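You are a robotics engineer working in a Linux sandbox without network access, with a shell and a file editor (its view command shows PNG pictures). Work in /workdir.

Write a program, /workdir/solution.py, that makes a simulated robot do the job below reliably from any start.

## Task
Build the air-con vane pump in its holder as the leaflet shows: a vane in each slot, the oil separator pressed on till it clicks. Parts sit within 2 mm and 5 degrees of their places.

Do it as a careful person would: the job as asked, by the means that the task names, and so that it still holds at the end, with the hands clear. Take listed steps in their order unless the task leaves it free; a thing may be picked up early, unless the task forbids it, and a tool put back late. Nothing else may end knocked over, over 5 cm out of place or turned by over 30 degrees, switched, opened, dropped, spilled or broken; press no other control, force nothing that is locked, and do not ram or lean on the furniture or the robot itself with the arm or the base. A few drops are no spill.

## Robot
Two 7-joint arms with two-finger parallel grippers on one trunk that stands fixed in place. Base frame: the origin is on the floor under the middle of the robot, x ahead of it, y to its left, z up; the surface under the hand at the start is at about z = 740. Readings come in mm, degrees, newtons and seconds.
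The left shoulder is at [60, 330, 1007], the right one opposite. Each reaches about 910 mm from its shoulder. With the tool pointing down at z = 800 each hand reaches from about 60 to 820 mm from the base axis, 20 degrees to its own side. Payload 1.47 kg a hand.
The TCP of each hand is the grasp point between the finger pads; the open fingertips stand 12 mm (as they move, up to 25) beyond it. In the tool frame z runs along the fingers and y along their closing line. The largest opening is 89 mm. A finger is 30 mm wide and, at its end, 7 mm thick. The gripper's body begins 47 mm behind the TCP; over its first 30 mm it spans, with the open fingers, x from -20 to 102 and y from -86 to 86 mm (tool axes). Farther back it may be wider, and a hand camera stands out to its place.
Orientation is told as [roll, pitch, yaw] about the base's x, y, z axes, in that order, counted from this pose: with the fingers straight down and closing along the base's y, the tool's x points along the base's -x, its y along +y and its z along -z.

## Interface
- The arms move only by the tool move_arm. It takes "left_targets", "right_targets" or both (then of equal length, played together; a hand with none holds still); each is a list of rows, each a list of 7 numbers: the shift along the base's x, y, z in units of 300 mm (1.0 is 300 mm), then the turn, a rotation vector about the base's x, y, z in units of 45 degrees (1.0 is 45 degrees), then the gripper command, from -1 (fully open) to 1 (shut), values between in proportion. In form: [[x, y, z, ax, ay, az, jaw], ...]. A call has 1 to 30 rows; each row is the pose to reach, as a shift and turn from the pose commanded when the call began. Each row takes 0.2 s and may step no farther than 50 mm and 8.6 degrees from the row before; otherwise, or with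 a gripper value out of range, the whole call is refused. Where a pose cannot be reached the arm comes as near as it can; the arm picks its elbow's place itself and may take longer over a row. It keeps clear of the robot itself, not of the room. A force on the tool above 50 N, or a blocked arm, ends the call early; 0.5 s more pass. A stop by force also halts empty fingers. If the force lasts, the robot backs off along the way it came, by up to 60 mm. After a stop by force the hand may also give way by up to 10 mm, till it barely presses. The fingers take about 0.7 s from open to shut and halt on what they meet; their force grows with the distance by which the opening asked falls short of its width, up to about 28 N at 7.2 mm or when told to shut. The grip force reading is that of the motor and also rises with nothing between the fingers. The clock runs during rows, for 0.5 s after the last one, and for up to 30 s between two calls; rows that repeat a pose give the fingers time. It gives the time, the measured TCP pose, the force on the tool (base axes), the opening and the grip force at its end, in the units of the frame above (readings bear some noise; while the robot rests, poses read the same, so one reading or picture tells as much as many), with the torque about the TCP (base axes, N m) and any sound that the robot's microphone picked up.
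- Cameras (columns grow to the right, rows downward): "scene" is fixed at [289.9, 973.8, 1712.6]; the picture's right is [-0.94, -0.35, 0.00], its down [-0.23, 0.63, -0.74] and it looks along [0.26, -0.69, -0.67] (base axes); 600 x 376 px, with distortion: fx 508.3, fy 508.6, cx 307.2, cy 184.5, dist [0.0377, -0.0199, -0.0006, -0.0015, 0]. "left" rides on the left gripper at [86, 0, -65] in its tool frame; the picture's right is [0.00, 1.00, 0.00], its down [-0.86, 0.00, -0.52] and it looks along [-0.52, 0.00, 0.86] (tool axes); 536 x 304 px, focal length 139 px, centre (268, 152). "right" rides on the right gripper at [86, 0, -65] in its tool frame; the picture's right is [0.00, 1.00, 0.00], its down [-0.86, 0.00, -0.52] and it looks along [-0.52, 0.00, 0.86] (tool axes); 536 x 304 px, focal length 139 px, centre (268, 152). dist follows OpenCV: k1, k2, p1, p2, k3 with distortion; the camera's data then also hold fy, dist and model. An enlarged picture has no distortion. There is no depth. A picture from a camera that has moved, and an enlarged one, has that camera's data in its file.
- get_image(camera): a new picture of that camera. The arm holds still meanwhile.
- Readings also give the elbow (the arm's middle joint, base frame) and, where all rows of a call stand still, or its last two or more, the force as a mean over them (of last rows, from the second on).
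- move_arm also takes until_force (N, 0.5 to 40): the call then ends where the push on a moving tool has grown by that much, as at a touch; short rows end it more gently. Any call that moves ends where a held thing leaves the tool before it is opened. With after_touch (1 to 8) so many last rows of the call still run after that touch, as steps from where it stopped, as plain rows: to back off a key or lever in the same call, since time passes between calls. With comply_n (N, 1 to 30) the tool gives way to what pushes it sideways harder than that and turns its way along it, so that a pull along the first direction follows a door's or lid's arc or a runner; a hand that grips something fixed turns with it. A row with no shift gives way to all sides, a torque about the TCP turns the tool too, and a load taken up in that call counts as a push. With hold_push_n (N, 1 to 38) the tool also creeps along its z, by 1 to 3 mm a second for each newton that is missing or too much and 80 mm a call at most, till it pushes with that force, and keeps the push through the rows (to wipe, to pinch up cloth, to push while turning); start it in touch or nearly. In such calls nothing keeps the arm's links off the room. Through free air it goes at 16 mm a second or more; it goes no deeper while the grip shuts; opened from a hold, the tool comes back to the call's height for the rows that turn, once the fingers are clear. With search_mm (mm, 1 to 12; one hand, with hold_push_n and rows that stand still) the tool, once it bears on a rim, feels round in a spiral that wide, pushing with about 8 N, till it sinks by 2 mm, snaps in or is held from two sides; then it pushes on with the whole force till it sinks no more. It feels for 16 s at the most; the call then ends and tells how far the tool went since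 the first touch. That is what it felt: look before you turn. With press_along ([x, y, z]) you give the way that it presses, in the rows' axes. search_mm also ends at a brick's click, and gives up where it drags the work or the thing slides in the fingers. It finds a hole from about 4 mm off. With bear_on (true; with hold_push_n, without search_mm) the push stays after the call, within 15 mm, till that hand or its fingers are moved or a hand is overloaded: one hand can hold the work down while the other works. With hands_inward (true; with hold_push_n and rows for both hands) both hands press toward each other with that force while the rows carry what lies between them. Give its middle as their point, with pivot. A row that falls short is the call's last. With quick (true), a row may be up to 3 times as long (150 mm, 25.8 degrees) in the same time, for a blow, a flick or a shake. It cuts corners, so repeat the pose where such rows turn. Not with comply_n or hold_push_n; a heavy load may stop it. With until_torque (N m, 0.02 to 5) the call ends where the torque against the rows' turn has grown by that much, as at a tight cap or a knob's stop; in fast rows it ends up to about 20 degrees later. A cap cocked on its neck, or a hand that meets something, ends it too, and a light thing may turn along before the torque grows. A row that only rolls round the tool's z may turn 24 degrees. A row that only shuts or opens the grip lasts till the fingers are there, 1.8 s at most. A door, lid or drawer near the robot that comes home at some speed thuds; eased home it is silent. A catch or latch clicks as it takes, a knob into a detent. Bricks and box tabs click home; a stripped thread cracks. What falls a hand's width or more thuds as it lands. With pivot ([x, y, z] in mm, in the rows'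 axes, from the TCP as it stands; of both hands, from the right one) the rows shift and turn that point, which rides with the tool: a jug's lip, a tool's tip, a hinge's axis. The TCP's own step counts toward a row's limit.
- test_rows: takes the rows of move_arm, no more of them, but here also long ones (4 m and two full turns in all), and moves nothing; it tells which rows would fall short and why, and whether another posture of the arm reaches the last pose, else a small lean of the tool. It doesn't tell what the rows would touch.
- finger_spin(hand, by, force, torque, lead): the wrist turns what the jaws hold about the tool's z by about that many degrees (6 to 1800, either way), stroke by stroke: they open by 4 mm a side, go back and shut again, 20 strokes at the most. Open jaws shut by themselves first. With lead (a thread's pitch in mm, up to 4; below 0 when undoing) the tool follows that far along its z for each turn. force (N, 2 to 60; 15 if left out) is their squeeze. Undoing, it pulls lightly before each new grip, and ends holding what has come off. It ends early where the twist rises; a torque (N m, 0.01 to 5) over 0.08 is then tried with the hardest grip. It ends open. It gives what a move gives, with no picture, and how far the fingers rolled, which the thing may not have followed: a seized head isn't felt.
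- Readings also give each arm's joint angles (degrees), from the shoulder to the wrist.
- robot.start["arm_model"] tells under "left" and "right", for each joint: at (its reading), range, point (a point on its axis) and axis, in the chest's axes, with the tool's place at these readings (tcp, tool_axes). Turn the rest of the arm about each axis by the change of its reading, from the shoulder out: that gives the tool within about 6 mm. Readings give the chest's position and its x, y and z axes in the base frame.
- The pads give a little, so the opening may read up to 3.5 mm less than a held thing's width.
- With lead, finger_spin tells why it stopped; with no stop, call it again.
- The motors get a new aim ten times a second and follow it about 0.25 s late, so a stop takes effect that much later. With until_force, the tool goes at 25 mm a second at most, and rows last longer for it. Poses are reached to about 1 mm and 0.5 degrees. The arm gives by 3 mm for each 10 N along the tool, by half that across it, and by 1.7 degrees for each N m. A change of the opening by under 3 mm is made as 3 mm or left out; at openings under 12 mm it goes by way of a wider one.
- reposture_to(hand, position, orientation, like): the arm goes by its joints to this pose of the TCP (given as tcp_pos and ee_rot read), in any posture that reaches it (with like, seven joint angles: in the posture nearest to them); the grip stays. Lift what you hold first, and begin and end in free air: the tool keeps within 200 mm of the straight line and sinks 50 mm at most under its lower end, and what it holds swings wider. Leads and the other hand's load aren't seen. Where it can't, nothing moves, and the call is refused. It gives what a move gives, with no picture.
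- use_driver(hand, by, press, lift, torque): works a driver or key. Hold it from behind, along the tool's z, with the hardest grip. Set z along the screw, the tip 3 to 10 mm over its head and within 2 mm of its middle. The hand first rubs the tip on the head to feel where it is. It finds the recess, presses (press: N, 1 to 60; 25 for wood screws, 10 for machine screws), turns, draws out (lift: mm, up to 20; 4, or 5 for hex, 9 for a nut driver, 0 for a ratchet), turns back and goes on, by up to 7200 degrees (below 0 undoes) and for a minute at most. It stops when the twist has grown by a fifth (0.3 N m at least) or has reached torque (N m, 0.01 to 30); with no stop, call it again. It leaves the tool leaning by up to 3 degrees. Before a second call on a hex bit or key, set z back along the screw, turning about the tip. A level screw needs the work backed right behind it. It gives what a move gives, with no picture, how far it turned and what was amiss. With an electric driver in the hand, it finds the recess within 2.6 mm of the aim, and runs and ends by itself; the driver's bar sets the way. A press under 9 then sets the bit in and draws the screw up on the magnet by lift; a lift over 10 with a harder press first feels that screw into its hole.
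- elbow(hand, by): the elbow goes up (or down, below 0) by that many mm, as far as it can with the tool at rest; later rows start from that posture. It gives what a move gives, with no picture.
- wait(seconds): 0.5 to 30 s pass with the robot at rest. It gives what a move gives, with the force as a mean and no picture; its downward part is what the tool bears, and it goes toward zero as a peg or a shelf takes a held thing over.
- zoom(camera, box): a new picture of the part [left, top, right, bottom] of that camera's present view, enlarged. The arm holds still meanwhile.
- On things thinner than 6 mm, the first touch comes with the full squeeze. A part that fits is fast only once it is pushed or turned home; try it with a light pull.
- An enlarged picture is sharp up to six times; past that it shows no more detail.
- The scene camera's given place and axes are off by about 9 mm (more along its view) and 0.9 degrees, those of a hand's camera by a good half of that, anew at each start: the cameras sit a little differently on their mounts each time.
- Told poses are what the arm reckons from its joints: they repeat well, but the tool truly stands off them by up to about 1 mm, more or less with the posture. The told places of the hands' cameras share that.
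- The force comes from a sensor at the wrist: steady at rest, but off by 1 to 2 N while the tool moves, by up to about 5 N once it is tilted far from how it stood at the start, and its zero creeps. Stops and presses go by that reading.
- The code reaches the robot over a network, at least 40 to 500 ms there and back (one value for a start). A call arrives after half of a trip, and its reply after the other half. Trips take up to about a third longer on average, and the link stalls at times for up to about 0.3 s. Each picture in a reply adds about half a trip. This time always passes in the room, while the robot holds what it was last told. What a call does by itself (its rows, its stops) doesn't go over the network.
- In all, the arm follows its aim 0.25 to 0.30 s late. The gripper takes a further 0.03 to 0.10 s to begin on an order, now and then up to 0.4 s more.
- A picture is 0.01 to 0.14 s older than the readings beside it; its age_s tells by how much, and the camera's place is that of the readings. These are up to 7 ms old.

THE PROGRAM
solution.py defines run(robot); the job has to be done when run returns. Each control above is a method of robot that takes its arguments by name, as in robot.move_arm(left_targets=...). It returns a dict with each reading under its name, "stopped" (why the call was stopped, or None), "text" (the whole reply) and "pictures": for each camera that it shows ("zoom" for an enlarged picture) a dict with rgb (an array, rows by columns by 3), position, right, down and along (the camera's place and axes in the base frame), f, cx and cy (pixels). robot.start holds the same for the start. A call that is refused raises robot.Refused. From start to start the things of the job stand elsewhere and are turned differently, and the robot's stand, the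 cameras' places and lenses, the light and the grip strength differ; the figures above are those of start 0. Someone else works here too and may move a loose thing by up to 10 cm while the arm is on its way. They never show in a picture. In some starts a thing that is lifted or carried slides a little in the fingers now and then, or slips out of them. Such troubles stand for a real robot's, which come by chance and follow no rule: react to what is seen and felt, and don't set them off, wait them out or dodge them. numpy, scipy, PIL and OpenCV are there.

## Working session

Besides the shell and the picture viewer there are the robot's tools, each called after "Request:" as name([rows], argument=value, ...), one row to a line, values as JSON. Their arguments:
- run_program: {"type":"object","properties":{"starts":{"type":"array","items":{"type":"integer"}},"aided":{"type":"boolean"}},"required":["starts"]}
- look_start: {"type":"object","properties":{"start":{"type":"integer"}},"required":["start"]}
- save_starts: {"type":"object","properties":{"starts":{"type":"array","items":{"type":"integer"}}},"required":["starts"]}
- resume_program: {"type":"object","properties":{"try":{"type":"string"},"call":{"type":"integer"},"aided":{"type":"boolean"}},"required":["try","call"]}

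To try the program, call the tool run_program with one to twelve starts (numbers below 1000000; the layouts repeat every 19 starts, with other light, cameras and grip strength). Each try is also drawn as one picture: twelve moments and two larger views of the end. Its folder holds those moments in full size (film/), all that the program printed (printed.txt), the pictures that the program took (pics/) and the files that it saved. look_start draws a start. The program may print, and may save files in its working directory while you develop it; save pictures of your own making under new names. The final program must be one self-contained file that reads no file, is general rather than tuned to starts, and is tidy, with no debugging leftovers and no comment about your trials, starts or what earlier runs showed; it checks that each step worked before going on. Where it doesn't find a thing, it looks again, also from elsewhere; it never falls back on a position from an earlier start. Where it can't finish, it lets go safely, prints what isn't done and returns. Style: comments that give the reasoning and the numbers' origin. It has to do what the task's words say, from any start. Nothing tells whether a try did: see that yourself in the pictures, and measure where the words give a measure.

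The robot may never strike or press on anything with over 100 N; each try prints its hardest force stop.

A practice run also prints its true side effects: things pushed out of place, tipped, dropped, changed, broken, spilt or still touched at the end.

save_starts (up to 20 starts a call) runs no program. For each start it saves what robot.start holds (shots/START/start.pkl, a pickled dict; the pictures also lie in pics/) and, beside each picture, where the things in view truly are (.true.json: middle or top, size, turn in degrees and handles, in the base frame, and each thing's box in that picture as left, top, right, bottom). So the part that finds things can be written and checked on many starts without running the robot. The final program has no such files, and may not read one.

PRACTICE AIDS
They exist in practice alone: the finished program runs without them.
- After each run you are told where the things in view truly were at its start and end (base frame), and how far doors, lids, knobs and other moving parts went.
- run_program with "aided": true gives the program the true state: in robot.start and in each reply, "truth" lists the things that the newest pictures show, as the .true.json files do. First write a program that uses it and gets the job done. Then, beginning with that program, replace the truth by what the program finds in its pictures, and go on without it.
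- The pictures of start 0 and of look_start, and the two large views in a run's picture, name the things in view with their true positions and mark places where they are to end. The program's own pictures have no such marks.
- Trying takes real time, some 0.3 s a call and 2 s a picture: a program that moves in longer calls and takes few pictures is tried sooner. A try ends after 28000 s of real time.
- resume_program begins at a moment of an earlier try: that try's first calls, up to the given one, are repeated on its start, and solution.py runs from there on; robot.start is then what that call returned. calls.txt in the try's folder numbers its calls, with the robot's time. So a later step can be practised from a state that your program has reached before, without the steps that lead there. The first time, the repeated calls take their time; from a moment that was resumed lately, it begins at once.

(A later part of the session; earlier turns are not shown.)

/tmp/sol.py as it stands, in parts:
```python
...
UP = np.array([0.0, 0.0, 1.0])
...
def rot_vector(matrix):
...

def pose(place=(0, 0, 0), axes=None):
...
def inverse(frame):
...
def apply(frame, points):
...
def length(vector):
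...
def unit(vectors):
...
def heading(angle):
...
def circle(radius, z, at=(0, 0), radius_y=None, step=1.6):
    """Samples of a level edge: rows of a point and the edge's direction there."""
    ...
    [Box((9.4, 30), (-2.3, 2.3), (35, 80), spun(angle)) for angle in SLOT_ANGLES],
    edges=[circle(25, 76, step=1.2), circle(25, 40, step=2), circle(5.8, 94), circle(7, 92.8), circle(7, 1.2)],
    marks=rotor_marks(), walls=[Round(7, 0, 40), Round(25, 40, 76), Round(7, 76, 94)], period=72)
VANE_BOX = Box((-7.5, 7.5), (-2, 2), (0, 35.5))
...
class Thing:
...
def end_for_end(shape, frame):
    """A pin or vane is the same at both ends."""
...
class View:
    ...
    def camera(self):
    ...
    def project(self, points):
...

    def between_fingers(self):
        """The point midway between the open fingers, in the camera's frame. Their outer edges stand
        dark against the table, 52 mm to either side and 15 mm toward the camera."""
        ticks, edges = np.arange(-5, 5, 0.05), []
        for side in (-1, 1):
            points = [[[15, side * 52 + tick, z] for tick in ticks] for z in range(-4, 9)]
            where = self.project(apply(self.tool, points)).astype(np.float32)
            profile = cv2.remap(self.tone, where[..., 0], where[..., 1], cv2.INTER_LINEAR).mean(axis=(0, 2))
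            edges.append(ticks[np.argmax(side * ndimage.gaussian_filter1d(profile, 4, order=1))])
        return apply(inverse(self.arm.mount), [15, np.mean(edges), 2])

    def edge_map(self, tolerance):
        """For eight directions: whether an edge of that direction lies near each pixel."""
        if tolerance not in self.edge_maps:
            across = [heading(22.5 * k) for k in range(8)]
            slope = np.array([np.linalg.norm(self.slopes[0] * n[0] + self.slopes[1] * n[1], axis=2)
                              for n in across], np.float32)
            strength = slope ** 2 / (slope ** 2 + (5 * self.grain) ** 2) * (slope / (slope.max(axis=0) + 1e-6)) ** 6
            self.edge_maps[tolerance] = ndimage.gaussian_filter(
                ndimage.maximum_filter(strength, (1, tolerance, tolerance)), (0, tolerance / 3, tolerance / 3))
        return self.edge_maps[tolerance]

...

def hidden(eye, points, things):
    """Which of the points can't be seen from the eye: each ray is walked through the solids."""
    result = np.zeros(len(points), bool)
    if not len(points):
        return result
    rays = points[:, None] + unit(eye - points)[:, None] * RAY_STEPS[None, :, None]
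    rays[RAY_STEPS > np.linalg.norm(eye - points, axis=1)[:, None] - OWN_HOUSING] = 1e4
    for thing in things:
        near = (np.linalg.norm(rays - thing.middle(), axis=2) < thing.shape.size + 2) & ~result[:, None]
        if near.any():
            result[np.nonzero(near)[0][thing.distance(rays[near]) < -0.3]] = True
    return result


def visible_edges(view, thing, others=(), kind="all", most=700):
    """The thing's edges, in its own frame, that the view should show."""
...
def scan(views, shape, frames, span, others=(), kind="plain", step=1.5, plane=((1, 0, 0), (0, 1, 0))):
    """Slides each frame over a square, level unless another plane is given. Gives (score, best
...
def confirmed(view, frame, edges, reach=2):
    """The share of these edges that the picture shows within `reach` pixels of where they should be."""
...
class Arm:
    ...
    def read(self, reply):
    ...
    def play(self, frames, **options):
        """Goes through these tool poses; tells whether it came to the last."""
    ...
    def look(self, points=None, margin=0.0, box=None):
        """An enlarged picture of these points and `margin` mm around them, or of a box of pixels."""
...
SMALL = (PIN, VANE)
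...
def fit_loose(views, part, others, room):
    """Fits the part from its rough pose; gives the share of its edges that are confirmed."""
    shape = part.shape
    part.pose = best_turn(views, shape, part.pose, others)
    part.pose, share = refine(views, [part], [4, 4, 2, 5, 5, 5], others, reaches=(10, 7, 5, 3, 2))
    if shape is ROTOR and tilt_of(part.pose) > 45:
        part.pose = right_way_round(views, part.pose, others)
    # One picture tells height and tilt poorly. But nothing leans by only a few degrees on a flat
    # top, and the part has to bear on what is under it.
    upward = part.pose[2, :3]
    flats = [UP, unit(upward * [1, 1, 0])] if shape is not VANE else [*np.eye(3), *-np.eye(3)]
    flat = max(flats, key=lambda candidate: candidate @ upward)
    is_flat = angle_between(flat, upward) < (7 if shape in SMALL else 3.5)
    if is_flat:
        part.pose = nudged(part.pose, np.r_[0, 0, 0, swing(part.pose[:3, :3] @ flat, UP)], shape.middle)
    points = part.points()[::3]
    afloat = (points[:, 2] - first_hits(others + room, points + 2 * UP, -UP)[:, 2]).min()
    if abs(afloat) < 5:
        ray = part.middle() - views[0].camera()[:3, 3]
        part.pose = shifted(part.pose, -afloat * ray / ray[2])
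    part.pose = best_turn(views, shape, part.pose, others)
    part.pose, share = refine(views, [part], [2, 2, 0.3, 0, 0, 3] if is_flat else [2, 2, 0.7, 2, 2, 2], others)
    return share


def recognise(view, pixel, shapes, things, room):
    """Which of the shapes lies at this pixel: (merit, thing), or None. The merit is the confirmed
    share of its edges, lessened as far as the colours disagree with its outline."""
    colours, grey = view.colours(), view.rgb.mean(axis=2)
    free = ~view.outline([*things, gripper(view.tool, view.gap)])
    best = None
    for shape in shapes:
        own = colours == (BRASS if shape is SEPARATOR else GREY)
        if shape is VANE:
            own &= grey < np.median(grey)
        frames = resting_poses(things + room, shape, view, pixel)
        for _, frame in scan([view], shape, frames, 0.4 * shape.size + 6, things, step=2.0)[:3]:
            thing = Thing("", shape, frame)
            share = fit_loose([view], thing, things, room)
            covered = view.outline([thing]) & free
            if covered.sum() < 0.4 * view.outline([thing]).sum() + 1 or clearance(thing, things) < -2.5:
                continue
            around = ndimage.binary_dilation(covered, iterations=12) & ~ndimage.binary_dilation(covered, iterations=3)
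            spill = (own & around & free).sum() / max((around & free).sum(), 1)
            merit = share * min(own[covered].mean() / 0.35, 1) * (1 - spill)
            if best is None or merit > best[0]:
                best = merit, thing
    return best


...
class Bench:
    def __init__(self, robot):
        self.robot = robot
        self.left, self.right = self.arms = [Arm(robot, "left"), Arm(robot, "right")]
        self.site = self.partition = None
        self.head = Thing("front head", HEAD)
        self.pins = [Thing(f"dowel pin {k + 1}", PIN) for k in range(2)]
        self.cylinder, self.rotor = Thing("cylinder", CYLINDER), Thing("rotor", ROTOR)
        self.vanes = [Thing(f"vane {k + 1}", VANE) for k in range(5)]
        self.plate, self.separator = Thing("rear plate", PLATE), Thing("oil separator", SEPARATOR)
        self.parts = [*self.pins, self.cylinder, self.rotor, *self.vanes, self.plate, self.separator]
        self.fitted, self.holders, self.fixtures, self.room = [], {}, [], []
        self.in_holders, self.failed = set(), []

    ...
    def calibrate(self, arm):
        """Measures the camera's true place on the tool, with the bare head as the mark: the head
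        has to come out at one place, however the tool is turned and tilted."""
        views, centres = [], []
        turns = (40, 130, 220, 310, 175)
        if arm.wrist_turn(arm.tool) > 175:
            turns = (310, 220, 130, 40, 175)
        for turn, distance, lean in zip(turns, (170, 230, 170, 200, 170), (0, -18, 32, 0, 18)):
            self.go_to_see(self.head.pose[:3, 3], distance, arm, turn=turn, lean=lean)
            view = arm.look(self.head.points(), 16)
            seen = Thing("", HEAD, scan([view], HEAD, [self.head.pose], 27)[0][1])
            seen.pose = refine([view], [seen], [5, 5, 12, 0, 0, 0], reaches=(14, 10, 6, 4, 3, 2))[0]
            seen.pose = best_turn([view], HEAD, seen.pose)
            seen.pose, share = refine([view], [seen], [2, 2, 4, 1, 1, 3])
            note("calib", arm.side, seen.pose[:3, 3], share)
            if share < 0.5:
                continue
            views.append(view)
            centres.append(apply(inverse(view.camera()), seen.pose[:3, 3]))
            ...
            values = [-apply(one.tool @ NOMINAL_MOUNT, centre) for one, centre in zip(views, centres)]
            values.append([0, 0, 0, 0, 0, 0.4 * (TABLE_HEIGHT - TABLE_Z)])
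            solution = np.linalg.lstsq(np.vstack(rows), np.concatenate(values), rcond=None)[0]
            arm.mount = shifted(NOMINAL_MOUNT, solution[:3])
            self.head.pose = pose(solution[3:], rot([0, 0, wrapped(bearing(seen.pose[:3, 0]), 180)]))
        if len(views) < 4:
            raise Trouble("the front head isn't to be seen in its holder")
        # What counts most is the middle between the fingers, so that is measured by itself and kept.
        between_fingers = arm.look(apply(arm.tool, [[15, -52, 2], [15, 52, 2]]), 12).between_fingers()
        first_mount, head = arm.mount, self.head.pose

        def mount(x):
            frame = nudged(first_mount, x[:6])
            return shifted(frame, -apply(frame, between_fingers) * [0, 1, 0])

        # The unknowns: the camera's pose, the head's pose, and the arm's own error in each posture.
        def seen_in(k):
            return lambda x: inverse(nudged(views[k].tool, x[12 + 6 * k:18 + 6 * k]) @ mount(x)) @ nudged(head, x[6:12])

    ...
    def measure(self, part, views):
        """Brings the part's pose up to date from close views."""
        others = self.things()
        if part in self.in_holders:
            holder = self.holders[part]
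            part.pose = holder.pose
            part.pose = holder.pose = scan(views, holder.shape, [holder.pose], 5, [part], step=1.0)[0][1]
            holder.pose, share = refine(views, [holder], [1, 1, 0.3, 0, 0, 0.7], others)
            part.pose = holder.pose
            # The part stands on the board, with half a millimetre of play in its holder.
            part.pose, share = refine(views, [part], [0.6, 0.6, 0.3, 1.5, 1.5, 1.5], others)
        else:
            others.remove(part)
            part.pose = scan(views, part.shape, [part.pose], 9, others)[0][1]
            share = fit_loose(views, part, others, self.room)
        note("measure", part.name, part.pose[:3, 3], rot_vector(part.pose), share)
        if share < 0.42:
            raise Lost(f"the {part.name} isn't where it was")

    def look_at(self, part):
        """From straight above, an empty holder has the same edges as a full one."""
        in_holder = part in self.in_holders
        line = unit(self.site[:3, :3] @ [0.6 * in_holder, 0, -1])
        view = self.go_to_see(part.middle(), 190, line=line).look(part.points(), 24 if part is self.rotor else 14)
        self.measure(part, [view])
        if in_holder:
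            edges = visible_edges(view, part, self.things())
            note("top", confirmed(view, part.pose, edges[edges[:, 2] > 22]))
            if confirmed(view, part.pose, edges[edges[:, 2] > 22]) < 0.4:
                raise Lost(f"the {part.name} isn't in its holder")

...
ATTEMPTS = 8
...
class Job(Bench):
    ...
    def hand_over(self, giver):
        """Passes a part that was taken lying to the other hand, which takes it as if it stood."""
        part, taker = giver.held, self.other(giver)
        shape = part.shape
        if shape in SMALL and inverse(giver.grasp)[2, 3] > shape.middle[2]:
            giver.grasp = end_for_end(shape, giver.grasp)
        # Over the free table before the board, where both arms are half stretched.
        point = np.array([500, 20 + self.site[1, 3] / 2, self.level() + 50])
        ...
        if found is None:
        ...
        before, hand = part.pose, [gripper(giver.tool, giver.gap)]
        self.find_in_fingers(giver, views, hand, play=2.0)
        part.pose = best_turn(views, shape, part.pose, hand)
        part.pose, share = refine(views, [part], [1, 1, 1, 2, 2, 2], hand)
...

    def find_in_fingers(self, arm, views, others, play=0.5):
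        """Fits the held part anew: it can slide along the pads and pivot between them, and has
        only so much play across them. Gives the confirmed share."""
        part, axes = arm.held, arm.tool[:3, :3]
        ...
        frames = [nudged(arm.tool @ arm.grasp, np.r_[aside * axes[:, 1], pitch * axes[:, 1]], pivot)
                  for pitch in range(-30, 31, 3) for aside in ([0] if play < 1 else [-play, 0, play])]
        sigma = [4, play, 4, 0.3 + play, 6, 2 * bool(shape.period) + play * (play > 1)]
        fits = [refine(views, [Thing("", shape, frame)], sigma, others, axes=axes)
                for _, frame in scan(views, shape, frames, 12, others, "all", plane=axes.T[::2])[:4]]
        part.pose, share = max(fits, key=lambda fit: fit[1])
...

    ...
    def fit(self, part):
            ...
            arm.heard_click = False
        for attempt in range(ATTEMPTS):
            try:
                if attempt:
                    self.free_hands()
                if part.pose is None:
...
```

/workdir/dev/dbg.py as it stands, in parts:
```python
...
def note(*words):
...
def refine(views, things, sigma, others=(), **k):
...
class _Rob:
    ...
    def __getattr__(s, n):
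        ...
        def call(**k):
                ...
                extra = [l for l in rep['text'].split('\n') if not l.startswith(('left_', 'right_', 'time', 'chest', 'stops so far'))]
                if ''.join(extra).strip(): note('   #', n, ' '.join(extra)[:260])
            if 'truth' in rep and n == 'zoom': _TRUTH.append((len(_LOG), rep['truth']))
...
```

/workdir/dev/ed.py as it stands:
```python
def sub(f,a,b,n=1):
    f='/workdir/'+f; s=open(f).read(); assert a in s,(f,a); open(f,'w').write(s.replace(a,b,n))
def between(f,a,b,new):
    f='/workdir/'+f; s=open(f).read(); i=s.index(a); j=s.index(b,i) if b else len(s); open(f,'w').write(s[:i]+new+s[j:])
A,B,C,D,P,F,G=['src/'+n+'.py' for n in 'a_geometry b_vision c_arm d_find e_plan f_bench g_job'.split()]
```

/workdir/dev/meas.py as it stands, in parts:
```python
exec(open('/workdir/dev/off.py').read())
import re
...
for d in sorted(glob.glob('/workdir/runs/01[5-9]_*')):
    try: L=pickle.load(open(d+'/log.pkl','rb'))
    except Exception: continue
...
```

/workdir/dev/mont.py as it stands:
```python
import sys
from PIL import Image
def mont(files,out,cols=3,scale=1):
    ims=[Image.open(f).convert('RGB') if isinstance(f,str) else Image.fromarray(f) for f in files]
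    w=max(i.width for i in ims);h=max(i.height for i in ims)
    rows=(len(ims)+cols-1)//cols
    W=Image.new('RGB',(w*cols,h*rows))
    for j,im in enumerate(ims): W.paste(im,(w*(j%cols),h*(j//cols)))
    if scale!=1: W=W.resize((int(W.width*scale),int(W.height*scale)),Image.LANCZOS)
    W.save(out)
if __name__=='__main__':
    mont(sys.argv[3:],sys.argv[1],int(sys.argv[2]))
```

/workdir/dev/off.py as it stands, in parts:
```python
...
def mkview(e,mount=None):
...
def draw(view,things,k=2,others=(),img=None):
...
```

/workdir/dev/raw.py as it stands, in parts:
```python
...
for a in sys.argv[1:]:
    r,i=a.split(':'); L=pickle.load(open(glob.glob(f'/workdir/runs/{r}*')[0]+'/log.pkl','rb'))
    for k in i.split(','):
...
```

View /workdir/dev/a.png

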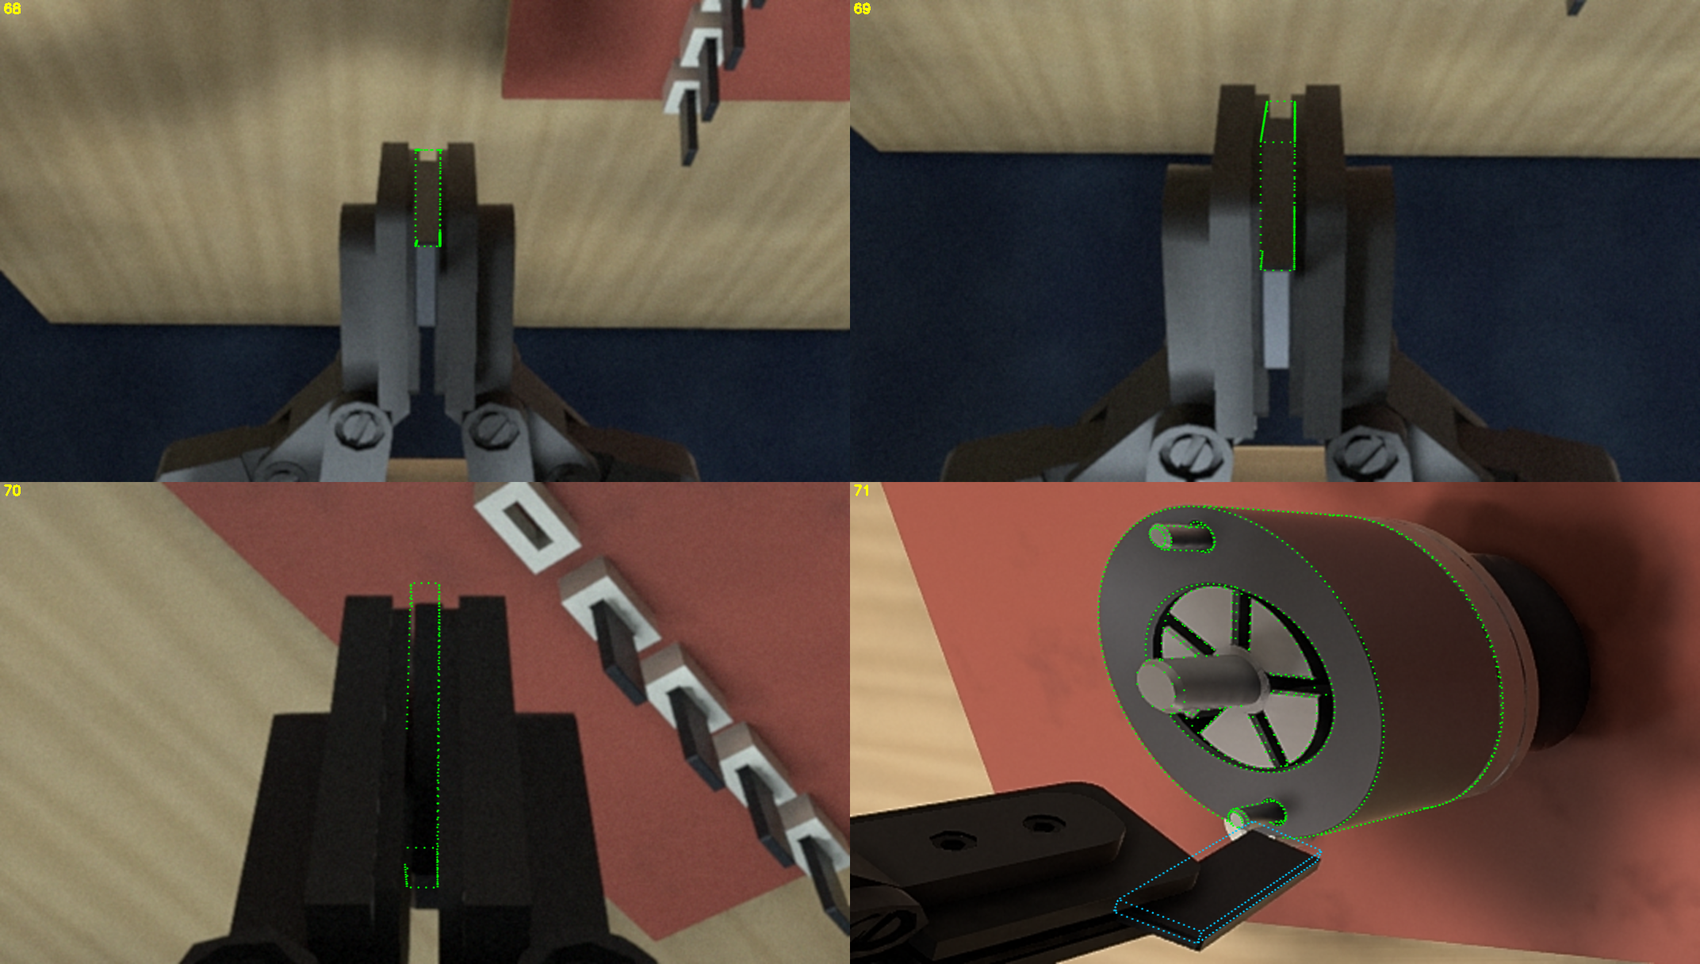

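```bash
cd /workdir && grep -vE "   # " runs/019_start82/log.txt | awk '/plan vane 1/{p=1} p' | cut -c1-210 | head -75
```

```text
[467s c300 v47] plan vane 1 left [-6.    0.   48.75] 0.00 24 4
[476s c303 v48] measure vane 1 [545.07  -9.47 752.1 ] [ 0.24 -0.06 90.96] 0.82
[486s c311 v48] gripped vane 1 4.00 4 [3.  0.8 0.9]
[488s c312 v48] lifted 4.00 [-0.4  0.5  0.2] [-0.08 -0.05 -0.02]
[494s c316 v49] in hand [-0.11  0.19 -0.01  0.14  0.02  0.  ] 0.26 4.00 [-0.1  0.4  0.3]
[494s c316 v49] ends [0.25 0.12]
[504s c322 v50] side [ 2.23  0.15  0.28  0.    0.   -0.14] 0.65
[504s c322 v50] slid [-1.83 -0.04 -0.9   0.57 -0.21 -0.02] 0.47
[509s c326 v51] pump [ 0.09 -2.15 -0.06  0.    0.    0.03] 0.63
[509s c326 v51] rotor [-0.03 -0.01  0.   -0.   -0.   -0.26] 0.44
[514s c330 v51] down [ 0.52 -0.4  36.79 -0.06  0.18 -0.11] [0.1 0.5 0.5] [-0.07  0.02 -0.01] short 12.79
[519s c335 v52] in hand [ 0.03 -0.08  0.    0.04 -0.    0.  ] 0.29 4.00 [-0.1  0.6  0.5]
[519s c335 v52] ends [0.25 0.13]
[526s c339 v53] side [ 2.26  2.37  0.29  0.    0.   -0.12] 0.63
[526s c339 v53] slid [ 0.53 -0.07  1.55 -0.05  0.48  0.  ] 0.44
[531s c343 v54] pump [ 0.3   0.06 -0.09  0.    0.   -0.17] 0.66
[531s c343 v54] rotor [-0.01 -0.01  0.    0.   -0.    0.05] 0.41
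[535s c347 v54] down [ 0.59 -0.34 35.19 -0.58  0.05  0.02] [-0.1  0.3  0.6] [-0.04 -0.03 -0.01] short 11.19
[541s c352 v54] down [ 1.76 -0.24 35.49  0.15  0.03  0.01] [-0.2  0.4  0.4] [-0.04 -0.01 -0.02] short 11.49
[546s c357 v54] down [ 0.53 -0.85 35.39 -0.29 -0.36  0.01] [-0.4  0.3  0.9] [-0.02 -0.04 -0.02] short 11.39
[551s c362 v54] down [ 0.4   0.31 35.28 -0.17  0.34  0.02] [-0.1  0.4  0.9] [-0.08 -0.01  0.  ] short 11.28
[556s c367 v54] down [-0.02 -0.19 34.4   0.12 -0.07  0.01] [0.3 1.  0.5] [-0.11  0.07 -0.01] short 10.40
[561s c372 v54] down [ 0.51 -0.76 35.19 -0.25 -0.27  0.01] [-0.3  0.4  1. ] [-0.05 -0.03 -0.01] short 11.19
[566s c377 v54] down [ 0.89 -0.64 34.79 -0.    0.18  0.01] [0.1 0.4 1. ] [-0.05  0.02 -0.01] short 10.79
[567s c378 v54] TROUBLE the vane 1 doesn't go in
[588s c389 v55] measure vane 1 [413.75  38.97 739.91] [ -0.     0.   158.99] 0.81
[588s c389 v55] plan vane 1 left [-6.    0.   48.75] 0.00 24 4
[602s c393 v56] measure vane 1 [412.91  37.96 739.9 ] [ -0.     0.   160.29] 0.60
[612s c401 v56] gripped vane 1 4.00 4 [-0.4  0.8  0.6]
[614s c402 v56] lifted 4.00 [-0.1  0.8  0.3] [-0.11 -0.01 -0.01]
[619s c406 v57] in hand [-0.02  0.1   0.    0.09 -0.01  0.  ] 0.25 4.00 [-0.5  0.6  0.9]
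[619s c406 v57] ends [0.2  0.37]
[626s c410 v58] side [2.28 2.38 0.43 0.   0.   0.02] 0.63
[626s c410 v58] slid [-0.55  0.07  0.6   0.23 -0.08 -0.01] 0.46
[631s c414 v59] pump [-0.1  -0.27 -0.07  0.    0.   -0.06] 0.66
[631s c414 v59] rotor [-0.02 -0.02  0.   -0.   -0.    0.03] 0.41
[636s c418 v59] down [ 0.54 -0.11 35.77 -0.17 -0.34  0.34] [0.4 0.7 0.5] [-0.09  0.07 -0.01] short 11.77
[641s c423 v60] in hand [-0.18 -0.01 -0.02  0.08 -0.    0.  ] 0.27 4.00 [0.5 0.5 0.2]
[641s c423 v60] ends [0.65 0.44]
[648s c427 v61] side [ 2.27  2.49  0.42  0.    0.   -0.08] 0.63
[648s c427 v61] slid [ 0.07 -0.05  0.45  0.15 -0.26 -0.  ] 0.43
[653s c431 v62] pump [-0.18  0.17 -0.04  0.    0.   -0.07] 0.67
[653s c431 v62] rotor [-0.01  0.01  0.    0.   -0.    0.11] 0.44
[658s c435 v62] down [-0.02  0.32 35.33 -0.21  0.37  0.2 ] [0.1 0.7 0.6] [-0.09  0.04 -0.01] short 11.33
[663s c440 v62] down [-0.06  0.63 34.43  0.08 -0.04 -0.3 ] [0.1 0.4 0.6] [ 0.01  0.05 -0.01] short 10.43
[668s c445 v62] down [ 1.22  0.62 33.33  0.15 -0.17 -0.19] [0.  1.5 0. ] [-0.04 -0.07 -0.01] short 9.33
[670s c446 v62] down [ 0.42  0.82 25.03  0.05  0.18 -0.2 ] [1.1 3.  1.1] [-0.02 -0.04 -0.04] short 1.03
[670s c447 v62] inward -1.30
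[671s c448 v62] inward -3.28
[674s c450 v62] dropped 0.00
[679s c453 v62] plan vane 2 left [ 7.5   0.   48.75] 0.00 18 4
[689s c456 v63] measure vane 2 [546.3  -47.69 752.16] [-1.02 -1.31 91.14] 0.69
[699s c464 v63] gripped vane 2 4.00 4 [2.8 1.2 0.3]
[701s c465 v63] lifted 4.00 [0.2 0.5 0.4] [-0.06  0.05 -0.03]
[706s c469 v64] in hand [-0.89  0.49 -0.07  0.02  0.   -0.  ] 0.23 4.00 [-0.3  0.3  0.2]
[706s c469 v64] ends [0.77 0.55]
[710s c473 v65] pump [0.02 2.97 0.16 0.   0.   0.15] 0.56
[710s c473 v65] rotor [-0.04 -0.01  0.   -0.   -0.    0.05] 0.51
[716s c477 v65] down [ 0.19 -0.62 16.52  0.04  0.45 -0.  ] [ 0.7  0.3 -0.1] [-0.07  0.03 -0.01] short 0.52
[717s c478 v65] inward -1.60
[719s c480 v65] dropped 0.00
[723s c483 v65] plan vane 3 left [ 7.5   0.   48.75] 0.00 18 4
[732s c486 v66] measure vane 3 [545.04 -85.75 752.15] [ 0.4   0.15 90.7 ] 0.76
[742s c494 v66] gripped vane 3 4.00 4 [2.6 0.7 0.2]
[743s c495 v66] lifted 4.00 [0.2 0.5 0.1] [-0.07  0.03 -0.01]
[749s c499 v67] in hand [-0.31  0.51 -0.02  0.06  0.    0.  ] 0.18 4.00 [0.  0.5 0.8]
[749s c499 v67] ends [0.33 0.08]
[762s c505 v68] side [ 0.61 -2.65 -0.44  0.    0.   -0.11] 0.75
[762s c505 v68] slid [-1.54  0.48 -2.06  0.06  1.02  0.  ] 0.39
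[767s c508 v69] pump [-0.12 -1.85  0.07  0.    0.    0.31] 0.55
[767s c508 v69] rotor [-0.14  0.02  0.    0.   -0.    1.23] 0.46
[770s c511 v69] down [-0.36  0.31 36.72 -0.06 -0.18  0.25] [0.3 1.2 0.3] [-0.11 -0.02 -0.02] short 20.72
[776s c516 v70] in hand [ 0.03  0.08  0.    0.02 -0.    0.  ] 0.23 4.00 [0.3 0.1 0.3]
[776s c516 v70] ends [0.09 0.16]
[787s c520 v71] side [ 0.96 -0.8  -0.26  0.    0.   -0.38] 0.68
```

```bash
cd /workdir && grep -E "mount|calib|row" runs/019_start82/log.txt | grep -v "#" | cut -c1-200; echo; grep -E "\] (pump|side|gripped|squeezed)" runs/019_start82/log.txt | cut -c1-130 | head -60; for d in runs/01[89]_*; do echo $d $(grep -E "gripped vane" $d/log.txt | sed -E 's/.*\[(.*)\]$/\1/' | awk '{printf "%.1f ", sqrt($1*$1+$2*$2)}'); done
```

```text
[36s c19 v3] calib left [597.17  92.33 799.58] 0.86
[42s c22 v4] calib left [599.03  91.   797.64] 0.83
[47s c25 v5] calib left [596.94  90.12 797.75] 0.83
[53s c28 v6] calib left [596.69  90.26 797.76] 0.87
[60s c31 v7] calib left [597.2   90.37 798.18] 0.81
[61s c33 v8] mount left [-1.77  1.58  1.21] [ 0.52 -0.09 -0.75] [597.04  90.5  798.04] 0.55 0.83 [0.   0.01]
[72s c38 v9] calib right [599.61  86.48 803.77] 0.87
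[76s c41 v10] calib right [601.03  89.55 797.74] 0.90
[84s c46 v11] calib right [597.25  89.56 798.43] 0.93
[88s c49 v12] calib right [596.93  89.89 798.13] 0.92
[94s c52 v13] calib right [596.86  89.98 798.11] 0.97
[96s c54 v14] mount right [-4.68 -0.64  5.63] [-0.09  0.16 -0.27] [596.99  89.83 798.11] -0.25 0.92 [ 0.01 -0.  ]
[100s c57 v15] row [ 0.81  0.04  0.    0.    0.   -0.04] -0.29 0.87

[158s c87 v23] gripped dowel pin 1 5.60 6 [-0.1  2.7  0.3]
[170s c96 v25] pump [-0.44 -1.41 -0.03  0.    0.    0.35] 0.83
[182s c106 v26] pump [ 0.39  0.42 -0.09  0.    0.    0.05] 0.86
[212s c126 v27] pump [-0.26 -0.19 -0.02  0.    0.   -0.  ] 0.77
[221s c132 v27] squeezed 5.60 [0.3 1.  0. ] [ 0.72  0.46 -0.15  0.1   0.2  -0.05]
[230s c138 v28] pump [ 1.31  0.12  0.02  0.    0.   -0.34] 0.70
[238s c144 v28] squeezed 5.60 [-0.5  0.3  0.3] [ 0.11 -0.13  0.23 -0.1   0.2   0.08]
[256s c158 v29] gripped dowel pin 2 5.60 6 [-3.2  0.4  1.1]
[278s c169 v31] side [ 0.05  0.4   0.07  0.    0.   -0.  ] 0.77
[283s c173 v32] pump [ 1.47  1.81 -0.07  0.    0.    0.14] 0.62
[295s c183 v33] pump [-0.45  0.09 -0.07  0.    0.    0.4 ] 0.70
[324s c202 v34] pump [-0.14 -0.13 -0.    0.    0.    0.26] 0.72
[333s c208 v34] squeezed 5.90 [-0.7  0.3  1.2] [-0.57 -0.12  0.27  0.29  0.5   0.28]
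[341s c214 v35] pump [-1.51 -1.18  0.02  0.    0.   -0.41] 0.58
[350s c220 v35] squeezed 5.90 [-0.1  0.6  0.1] [-0.35  0.38 -0.44 -0.1  -0.4  -0.31]
[376s c237 v37] gripped cylinder 23.20 23.05 [-0.8  0.3  0.3]
[385s c244 v39] pump [-0.68  0.81  0.13  0.    0.   -0.25] 0.53
[402s c258 v41] pump [-0.56  0.87  0.15  0.    0.    0.32] 0.54
[417s c268 v42] pump [-0.06 -0.1   0.01  0.    0.   -0.03] 0.45
[442s c282 v44] gripped rotor 14.00 14 [0.6 1.1 0.7]
[455s c291 v46] pump [ 0.23  0.39 -0.09  0.    0.   -0.07] 0.65
[467s c300 v47] pump [ 0.24  0.24 -0.05  0.    0.   -0.09] 0.66
[486s c311 v48] gripped vane 1 4.00 4 [3.  0.8 0.9]
[504s c322 v50] side [ 2.23  0.15  0.28  0.    0.   -0.14] 0.65
[509s c326 v51] pump [ 0.09 -2.15 -0.06  0.    0.    0.03] 0.63
[526s c339 v53] side [ 2.26  2.37  0.29  0.    0.   -0.12] 0.63
[531s c343 v54] pump [ 0.3   0.06 -0.09  0.    0.   -0.17] 0.66
[612s c401 v56] gripped vane 1 4.00 4 [-0.4  0.8  0.6]
[626s c410 v58] side [2.28 2.38 0.43 0.   0.   0.02] 0.63
[631s c414 v59] pump [-0.1  -0.27 -0.07  0.    0.   -0.06] 0.66
[648s c427 v61] side [ 2.27  2.49  0.42  0.    0.   -0.08] 0.63
[653s c431 v62] pump [-0.18  0.17 -0.04  0.    0.   -0.07] 0.67
[699s c464 v63] gripped vane 2 4.00 4 [2.8 1.2 0.3]
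[710s c473 v65] pump [0.02 2.97 0.16 0.   0.   0.15] 0.56
[742s c494 v66] gripped vane 3 4.00 4 [2.6 0.7 0.2]
[762s c505 v68] side [ 0.61 -2.65 -0.44  0.    0.   -0.11] 0.75
[767s c508 v69] pump [-0.12 -1.85  0.07  0.    0.    0.31] 0.55
[787s c520 v71] side [ 0.96 -0.8  -0.26  0.    0.   -0.38] 0.68
[792s c524 v72] pump [-0.07  0.08 -0.01  0.    0.    0.09] 0.60
[826s c546 v73] gripped vane 4 4.00 4 [2.  0.6 0.3]
[840s c555 v75] pump [ 1.14 -0.91  0.08  0.    0.    0.04] 0.58
[875s c577 v76] gripped vane 5 4.00 4 [-0.7  0.4  0. ]
[886s c586 v78] pump [-0.17  0.8   0.15  0.    0.    0.11] 0.58
[916s c607 v80] gripped rear plate 32.00 32 [0.  0.4 0.1]
[925s c614 v82] pump [-0.14 -0.29  0.03  0.    0.   -1.85] 0.63
[938s c624 v83] pump [ 0.05 -0.04 -0.01  0.    0.   -0.02] 0.68
[940s c626 v84] pump [-0.01  0.01 -0.01  0.    0.   -0.01] 0.64
[1002s c654 v90] gripped oil separator 39.60 40 [ 0.5 -0.1  0. ]
[1012s c662 v92] pump [-1.16 -0.67 -0.07  0.    0.    0.48] 0.64
[1027s c674 v93] pump [ 0.11 -0.18 -0.02  0.    0.    0.18] 0.66
runs/018_start77 0.2 0.3 0.7 0.6 0.2 0.8 1.7
runs/018_start78 1.1 0.4 2.5 0.2 0.9
runs/018_start79 0.2 0.2 0.8 0.6 0.6
runs/018_start80 0.5 0.5 0.2 0.7 0.9
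runs/018_start81 0.8 0.2 0.9 0.6
runs/018_start85 0.1 0.1 0.1 0.0 0.1
runs/019_start104 0.4 0.1 0.6 0.4 0.6 0.8
runs/019_start80 0.3 0.4 0.1 0.9 0.5
runs/019_start82 3.1 0.9 3.0 2.7 2.1 0.8
runs/019_start84
runs/019_start86 0.1 0.5 0.9 0.3 0.8 0.8 2.7 0.7 0.6 0.5 0.8
runs/019_start87 0.3 0.9 0.6 0.7 0.7
```

```bash
cd /workdir && python3 dev/show.py 019_start82 8 14 48 49 50 51 c3 k2
```

```text
(no output)
```

View /workdir/dev/a.png

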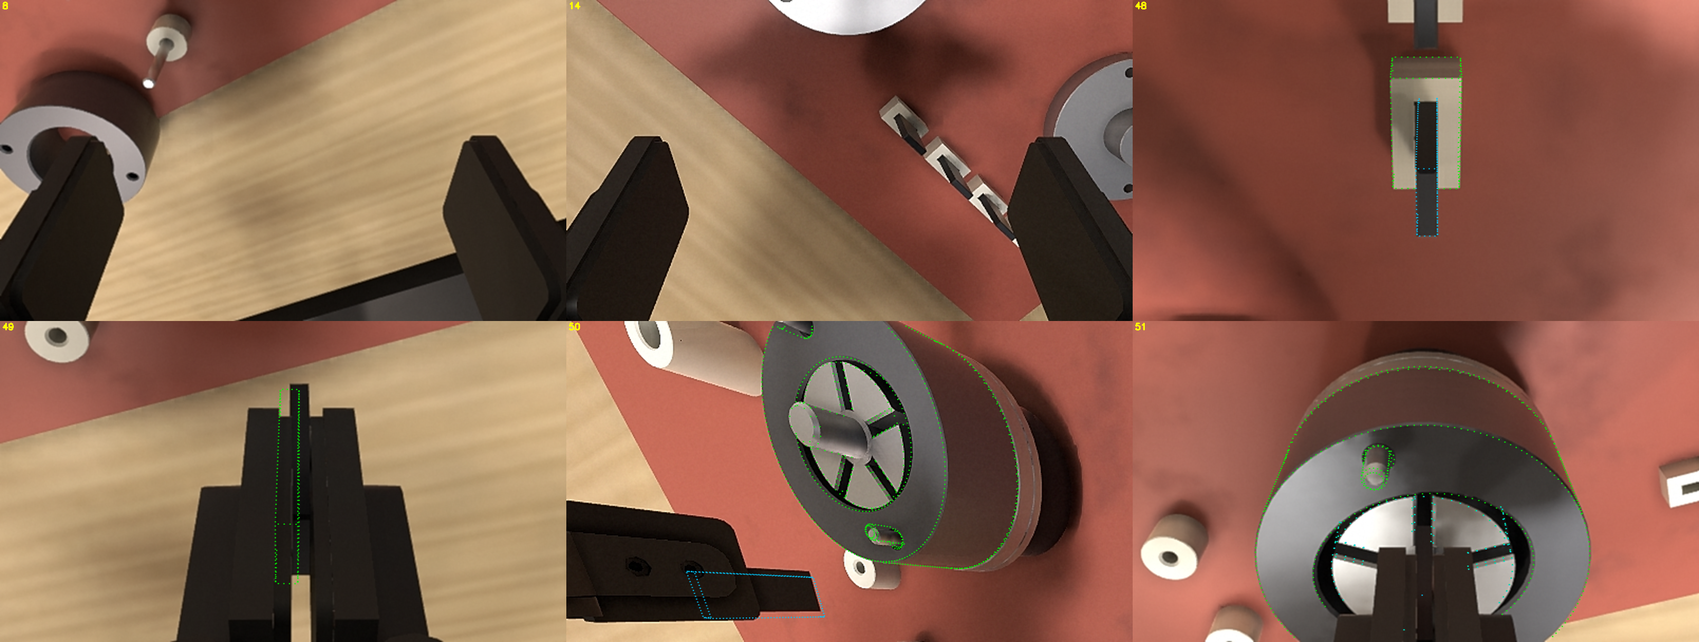

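```bash
cd /workdir && cat > /tmp/t.py <<'EOF'
exec(open('/workdir/dev/off.py').read())
import re
def edges_of(self):
    ticks, edges, st = np.arange(-5, 5, 0.05), [], []
    for side in (-1, 1):
        points = [[[15, side * 52 + tick, z] for tick in ticks] for z in range(-4, 9)]
        where = self.project(apply(self.tool, points)).astype(np.float32)
        profile = cv2.remap(self.tone, where[..., 0], where[..., 1], cv2.INTER_LINEAR).mean(axis=(0, 2))
        g=side * ndimage.gaussian_filter1d(profile, 4, order=1)
        edges.append(ticks[np.argmax(g)]); st.append(g.max()*20)
    return edges,st
for d in sorted(glob.glob('/workdir/runs/01[7-9]_*')):
    L=pickle.load(open(d+'/log.pkl','rb'))
    out=[]
    for line in open(d+'/log.txt'):
        m=re.match(r'\[\d+s c\d+ v(\d+)\] mount (\w+)',line)
        if m:
            v=mkview(L[int(m[1])]);e,st=edges_of(v)
            out.append(f'{m[2]} mid {np.mean(e):5.2f} width {e[1]-e[0]:5.2f} gap {v.gap} st {st[0]:.2f} {st[1]:.2f}')
    print(d[-11:],' | '.join(out))
EOF
python3 /tmp/t.py
```

```text
017_start58 left mid -1.55 width -0.30 gap 88.9 st 1.74 1.67 | right mid -0.43 width  0.75 gap 88.9 st 1.66 1.22
017_start66 left mid -0.63 width  1.75 gap 88.8 st 1.51 1.58 | right mid  0.17 width -0.65 gap 88.8 st 1.37 0.81
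017_start69 left mid -0.65 width  1.20 gap 88.8 st 1.16 1.57 | right mid -0.25 width -0.30 gap 88.8 st 1.77 1.59
017_start70 left mid  1.32 width -0.35 gap 88.7 st 1.15 1.38 | right mid  0.35 width  2.20 gap 88.7 st 1.32 1.30
017_start72 left mid -0.55 width -1.10 gap 88.9 st 1.24 1.67 | right mid  0.70 width -0.80 gap 88.9 st 1.79 1.64
018_start77 left mid -0.83 width  0.05 gap 89.0 st 0.99 1.25 | right mid  0.05 width -0.90 gap 89.0 st 1.42 1.04
018_start78 left mid  0.40 width  1.60 gap 88.7 st 0.85 1.17 | right mid -0.03 width  0.05 gap 88.7 st 1.51 1.17
018_start79 left mid -0.15 width  1.10 gap 88.8 st 1.40 1.66 | right mid  0.07 width  0.05 gap 88.8 st 1.37 1.05
018_start80 left mid -0.03 width -1.45 gap 88.8 st 1.02 1.30 | right mid  0.35 width  3.10 gap 88.8 st 1.58 0.77
018_start81 left mid -0.58 width -1.35 gap 88.8 st 0.98 1.53 | right mid  1.12 width  1.05 gap 88.8 st 1.62 1.23
018_start85 left mid -0.65 width -0.80 gap 88.8 st 1.78 1.89 | right mid  0.10 width  0.50 gap 88.8 st 1.39 0.86
19_start104 left mid  0.47 width  1.15 gap 88.8 st 1.76 1.71 | right mid -0.00 width  0.50 gap 88.8 st 1.15 0.66
019_start80 left mid -0.15 width -1.60 gap 88.8 st 1.01 1.27 | right mid  0.32 width  2.35 gap 88.8 st 1.60 0.78
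019_start82 left mid -2.20 width  4.20 gap 88.7 st 0.14 1.60 | right mid -0.15 width  0.60 gap 88.7 st 1.69 1.28
019_start84 left mid  0.07 width  1.05 gap 88.9 st 0.74 1.36 | right mid -1.00 width -0.60 gap 88.9 st 1.54 1.04
019_start86 left mid -0.85 width  0.70 gap 88.8 st 0.44 1.36 | right mid -0.58 width -1.15 gap 88.8 st 1.69 1.39
019_start87 left mid  1.52 width -0.25 gap 88.7 st 0.28 1.60 | right mid -0.18 width -0.35 gap 88.7 st 1.47 1.08
```

```bash
cd /workdir && cp -r src src_v3 && python3 - <<'EOF'
exec(open('dev/ed.py').read())
sub(A,"""    edges=[circle(25, 76, step=1.2), circle(25, 40, step=2), circle(5.8, 94), circle(7, 92.8), circle(7, 1.2)],
""","""    edges=[circle(25, 76, step=1.2), circle(25, 40, step=2), circle(5.8, 94), circle(7, 92.8), circle(7, 1.2),
           circle(5.8, 0)],
""")
between(B,"    def between_fingers(self):","    def edge_map(","")
sub(B,"def hidden(eye, points, things):",'''def between_fingers(views):
    """The point midway between the open fingers, in the camera's frame. Their outer edges stand dark
    52 mm to either side and 15 mm toward the camera. Over several views the background evens out."""
    ticks, edges = np.arange(-5, 5, 0.05), []
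    for side in (-1, 1):
        points, profile = [[[15, side * 52 + tick, z] for tick in ticks] for z in range(-4, 9)], 0
        for view in views:
            where = view.project(apply(view.tool, points)).astype(np.float32)
            profile = profile + cv2.remap(view.tone, where[..., 0], where[..., 1], cv2.INTER_LINEAR).mean(axis=(0, 2))
        edges.append(ticks[np.argmax(side * ndimage.gaussian_filter1d(profile, 4, order=1))])
    return apply(inverse(views[0].arm.mount), [15, np.mean(edges), 2])


def hidden(eye, points, things):''')
open(B,'a').write('''

def agreement(views, thing, others):
    """How well the views bear out the thing's pose, from 0 to 1. A bright face blooms by about
    2 pixels, so edges that are only near count by half."""
    return np.mean([confirmed(view, thing.pose, visible_edges(view, thing, others), reach)
                    for view in views for reach in (1, 3)])
''')
sub(F,"""        views, centres = [], []
""","""        views, centres, finger_views = [], [], []
""")
sub(F,"""            view = arm.look(self.head.points(), 16)
""","""            finger_views.append(arm.look(apply(arm.tool, [[15, -52, 2], [15, 52, 2]]), 12))
            view = arm.look(self.head.points(), 16)
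""")
sub(F,"""        between_fingers = arm.look(apply(arm.tool, [[15, -52, 2], [15, 52, 2]]), 12).between_fingers()
        first_mount, head = arm.mount, self.head.pose
""","""        midway, first_mount, head = between_fingers(finger_views), arm.mount, self.head.pose
""")
sub(F,"-apply(frame, between_fingers)","-apply(frame, midway)")
sub(D,'''    """Fits the part from its rough pose; gives the share of its edges that are confirmed."""''','''    """Fits a part that lies free, from its rough pose."""''')
sub(D,"""    part.pose, share = refine(views, [part], [4, 4, 2, 5, 5, 5], others, reaches=(10, 7, 5, 3, 2))
""","""    part.pose = refine(views, [part], [4, 4, 2, 5, 5, 5], others, reaches=(10, 7, 5, 3, 2))[0]
""")
sub(D,"""    part.pose, share = refine(views, [part], [2, 2, 0.3, 0, 0, 3] if is_flat else [2, 2, 0.7, 2, 2, 2], others)
    return share
""","""    part.pose = refine(views, [part], [2, 2, 0.3, 0, 0, 3] if is_flat else [2, 2, 0.7, 2, 2, 2], others)[0]
""")
sub(D,"""            share = fit_loose([view], thing, things, room)
""","""            fit_loose([view], thing, things, room)
""")
sub(D,"merit = share * min(","merit = agreement([view], thing, things) * min(")
sub(D,"""The merit is the confirmed
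    share of its edges, lessened""","""The merit is the agreement
    of its edges, lessened""")
sub(F,"""            holder.pose, share = refine(views, [holder], [1, 1, 0.3, 0, 0, 0.7], others)
            part.pose = holder.pose
""","""            part.pose = holder.pose = refine(views, [holder], [1, 1, 0.3, 0, 0, 0.7], others)[0]
""")
sub(F,"""            part.pose, share = refine(views, [part], [0.6, 0.6, 0.3, 1.5, 1.5, 1.5], others)
""","""            part.pose = refine(views, [part], [0.6, 0.6, 0.3, 1.5, 1.5, 1.5], others)[0]
""")
sub(F,"""            share = fit_loose(views, part, others, self.room)
        note("measure", part.name, part.pose[:3, 3], rot_vector(part.pose), share)
        if share < 0.42:
""","""            fit_loose(views, part, others, self.room)
        note("measure", part.name, part.pose[:3, 3], rot_vector(part.pose), agreement(views, part, others))
        if agreement(views, part, others) < 0.5:
""")
sub(F,'''        """From straight above, an empty holder has the same edges as a full one."""
        in_holder = part in self.in_holders
        line = unit(self.site[:3, :3] @ [0.6 * in_holder, 0, -1])
''','''        """A holder is looked at aslant, as from straight above an empty one has the same edges as a
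        full one. After each setback the look comes from another side, in case of glare or shade."""
        in_holder = part in self.in_holders
        aslant = 0.6 * self.site[:3, 0] if in_holder else 0.35 * bool(self.setbacks) * heading(100 * self.setbacks)
        line = unit(aslant - UP)
''')
sub(F,"self.in_holders, self.failed = set(), []","self.in_holders, self.failed, self.setbacks = set(), [], 0")
sub(G,"""        for attempt in range(ATTEMPTS):
            try:
                if attempt:
""","""        for self.setbacks in range(ATTEMPTS):
            try:
                if self.setbacks:
""")
sub(G,"""            giver.grasp = end_for_end(shape, giver.grasp)
""","""            giver.grasp, part.pose = end_for_end(shape, giver.grasp), end_for_end(shape, part.pose)
""")
sub(G,"""        self.find_in_fingers(giver, views, hand, play=2.0)
""","""        # Of a thin part that shows only its edge between the fingers, a slide can't be seen.
        edge_on = shape in SMALL and abs(giver.tool[:3, 1] @ taker.tool[:3, 1]) > 0.7
        self.find_in_fingers(giver, views, hand, play=2.0, freedom=0.1 if edge_on else 1.0)
""")
sub(G,"def find_in_fingers(self, arm, views, others, play=0.5):","def find_in_fingers(self, arm, views, others, play=0.5, freedom=1.0):")
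sub(G,'''        """Fits the held part anew: it can slide along the pads and pivot between them, and has
        only so much play across them. Gives the confirmed share."""''','''        """Fits the held part anew. With full freedom it may have slid 12 mm along the pads and pivoted
        30 degrees between them; across them it has only so much play. Gives the confirmed share."""''')
sub(G,"for pitch in range(-30, 31, 3) for aside in ([0] if play < 1 else [-play, 0, play])]","for pitch in freedom * np.arange(-30, 31, 3) for aside in ([0] if play < 1 else [-play, 0, play])]")
sub(G,"sigma = [4, play, 4, 0.3 + play, 6, 2 * bool(shape.period) + play * (play > 1)]","sigma = [4 * freedom, play, 4 * freedom, 0.3 + play, 6 * freedom, 2 * bool(shape.period) + play * (play > 1)]")
sub(G,"scan(views, shape, frames, 12, others,","scan(views, shape, frames, 12 * freedom, others,")
sub('dev/dbg.py',"""                if ''.join(extra).strip(): note""","""                extra = [l for l in extra if 'joints allow a turn' not in l and 'changed by as much' not in l]
                if ''.join(extra).strip(): note""")
EOF
cat > /tmp/t.py <<'EOF'
exec(open('/workdir/dev/off.py').read())
import re
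rows=[]
for d in sorted(glob.glob('/workdir/runs/01[5-9]_*')):
    try: L=pickle.load(open(d+'/log.pkl','rb'))
    except Exception: continue
    for line in open(d+'/log.txt'):
        m=re.match(r'\[\d+s c\d+ v(\d+)\] patch \[.*?\] \d+ \(([\d.]+) \[(.*?)\] ([\d.]+) \[\'(.*?)\'',line)
        if not m: continue
        i=int(m[1]);e=L[i];v=mkview(e);mid=np.array(m[3].split(),float)
        f=min(e['fits'][1::2],key=lambda f:length(apply(f['after'],globals()[f['before'][0][0]].middle)-mid))
        n=f['before'][0][0];t=Thing('',globals()[n],f['after']);os_=[Thing('',globals()[n],p) for n,p in f['others']]
        a=agreement([v],t,os_)
        rows.append((round(float(m[2])*a/max(f['share'],1e-3),2),float(m[2]),n,float(m[4]),mid.round().tolist(),d.split('/')[-1],i))
rows.sort()
print(len(rows))
for r in rows:
    if 0.3<r[0]<0.66: print(*r)
EOF
python3 /tmp/t.py
```

```text
173
0.32 0.27 ROTOR 90.0 [678.0, 341.0, 777.0] 019_start104 19
0.34 0.23 ROTOR 90.0 [564.0, 14.0, 764.0] 019_start80 19
0.38 0.32 ROTOR 90.0 [677.0, 339.0, 777.0] 017_start66 19
0.48 0.41 VANE 90.0 [638.0, -89.0, 754.0] 016_start66 60
0.53 0.36 ROTOR 0.0 [529.0, -16.0, 788.0] 019_start84 22
0.54 0.38 ROTOR 0.0 [532.0, -2.0, 790.0] 019_start84 18
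0.54 0.44 VANE 90.0 [642.0, -25.0, 764.0] 016_start66 59
0.54 0.5 VANE 90.0 [639.0, 1.0, 754.0] 016_start66 61
0.58 0.39 ROTOR 90.0 [501.0, 193.0, 765.0] 018_start81 41
0.59 0.47 CYLINDER 11.06 [556.0, 35.0, 765.0] 019_start80 22
0.59 0.49 PLATE 0.0 [547.0, -344.0, 753.0] 018_start81 18
0.62 0.52 ROTOR 0.0 [844.0, 243.0, 798.0] 018_start77 21
0.65 0.54 ROTOR 0.0 [845.0, 242.0, 798.0] 017_start58 22
```

```bash
cd /workdir && cat > dev/pv.py <<'EOF'
"""pv.py RUN:v ... : the accepted fit of a patch view"""
exec(open('/workdir/dev/off.py').read())
import re
ims=[]
for a in sys.argv[1:]:
    r,i=a.split(':');i=int(i);d=glob.glob(f'/workdir/runs/{r}*')[0];L=pickle.load(open(d+'/log.pkl','rb'))
    for line in open(d+'/log.txt'):
        m=re.match(r'\[\d+s c\d+ v(\d+)\] patch \[.*?\] \d+ \(([\d.]+) \[(.*?)\] ([\d.]+) \[\'(.*?)\'',line)
        if m and int(m[1])==i: break
    e=L[i];v=mkview(e);mid=np.array(m[3].split(),float)
    f=min(e['fits'][1::2],key=lambda f:length(apply(f['after'],globals()[f['before'][0][0]].middle)-mid))
    im=draw(v,[Thing('',globals()[f['before'][0][0]],f['after'])],1,[Thing('',globals()[n],p) for n,p in f['others']])
    cv2.putText(im,a+' '+m[2],(4,16),0,.55,(255,255,0),2);ims.append(im)
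mont(ims,'/workdir/dev/a.png',3,1)
EOF
python3 dev/pv.py 019_start104:19 016_start66:60 019_start84:22 019_start84:18 016_start66:59 016_start66:61 018_start81:41 019_start80:22 018_start81:18
```

```text
(no output)
```

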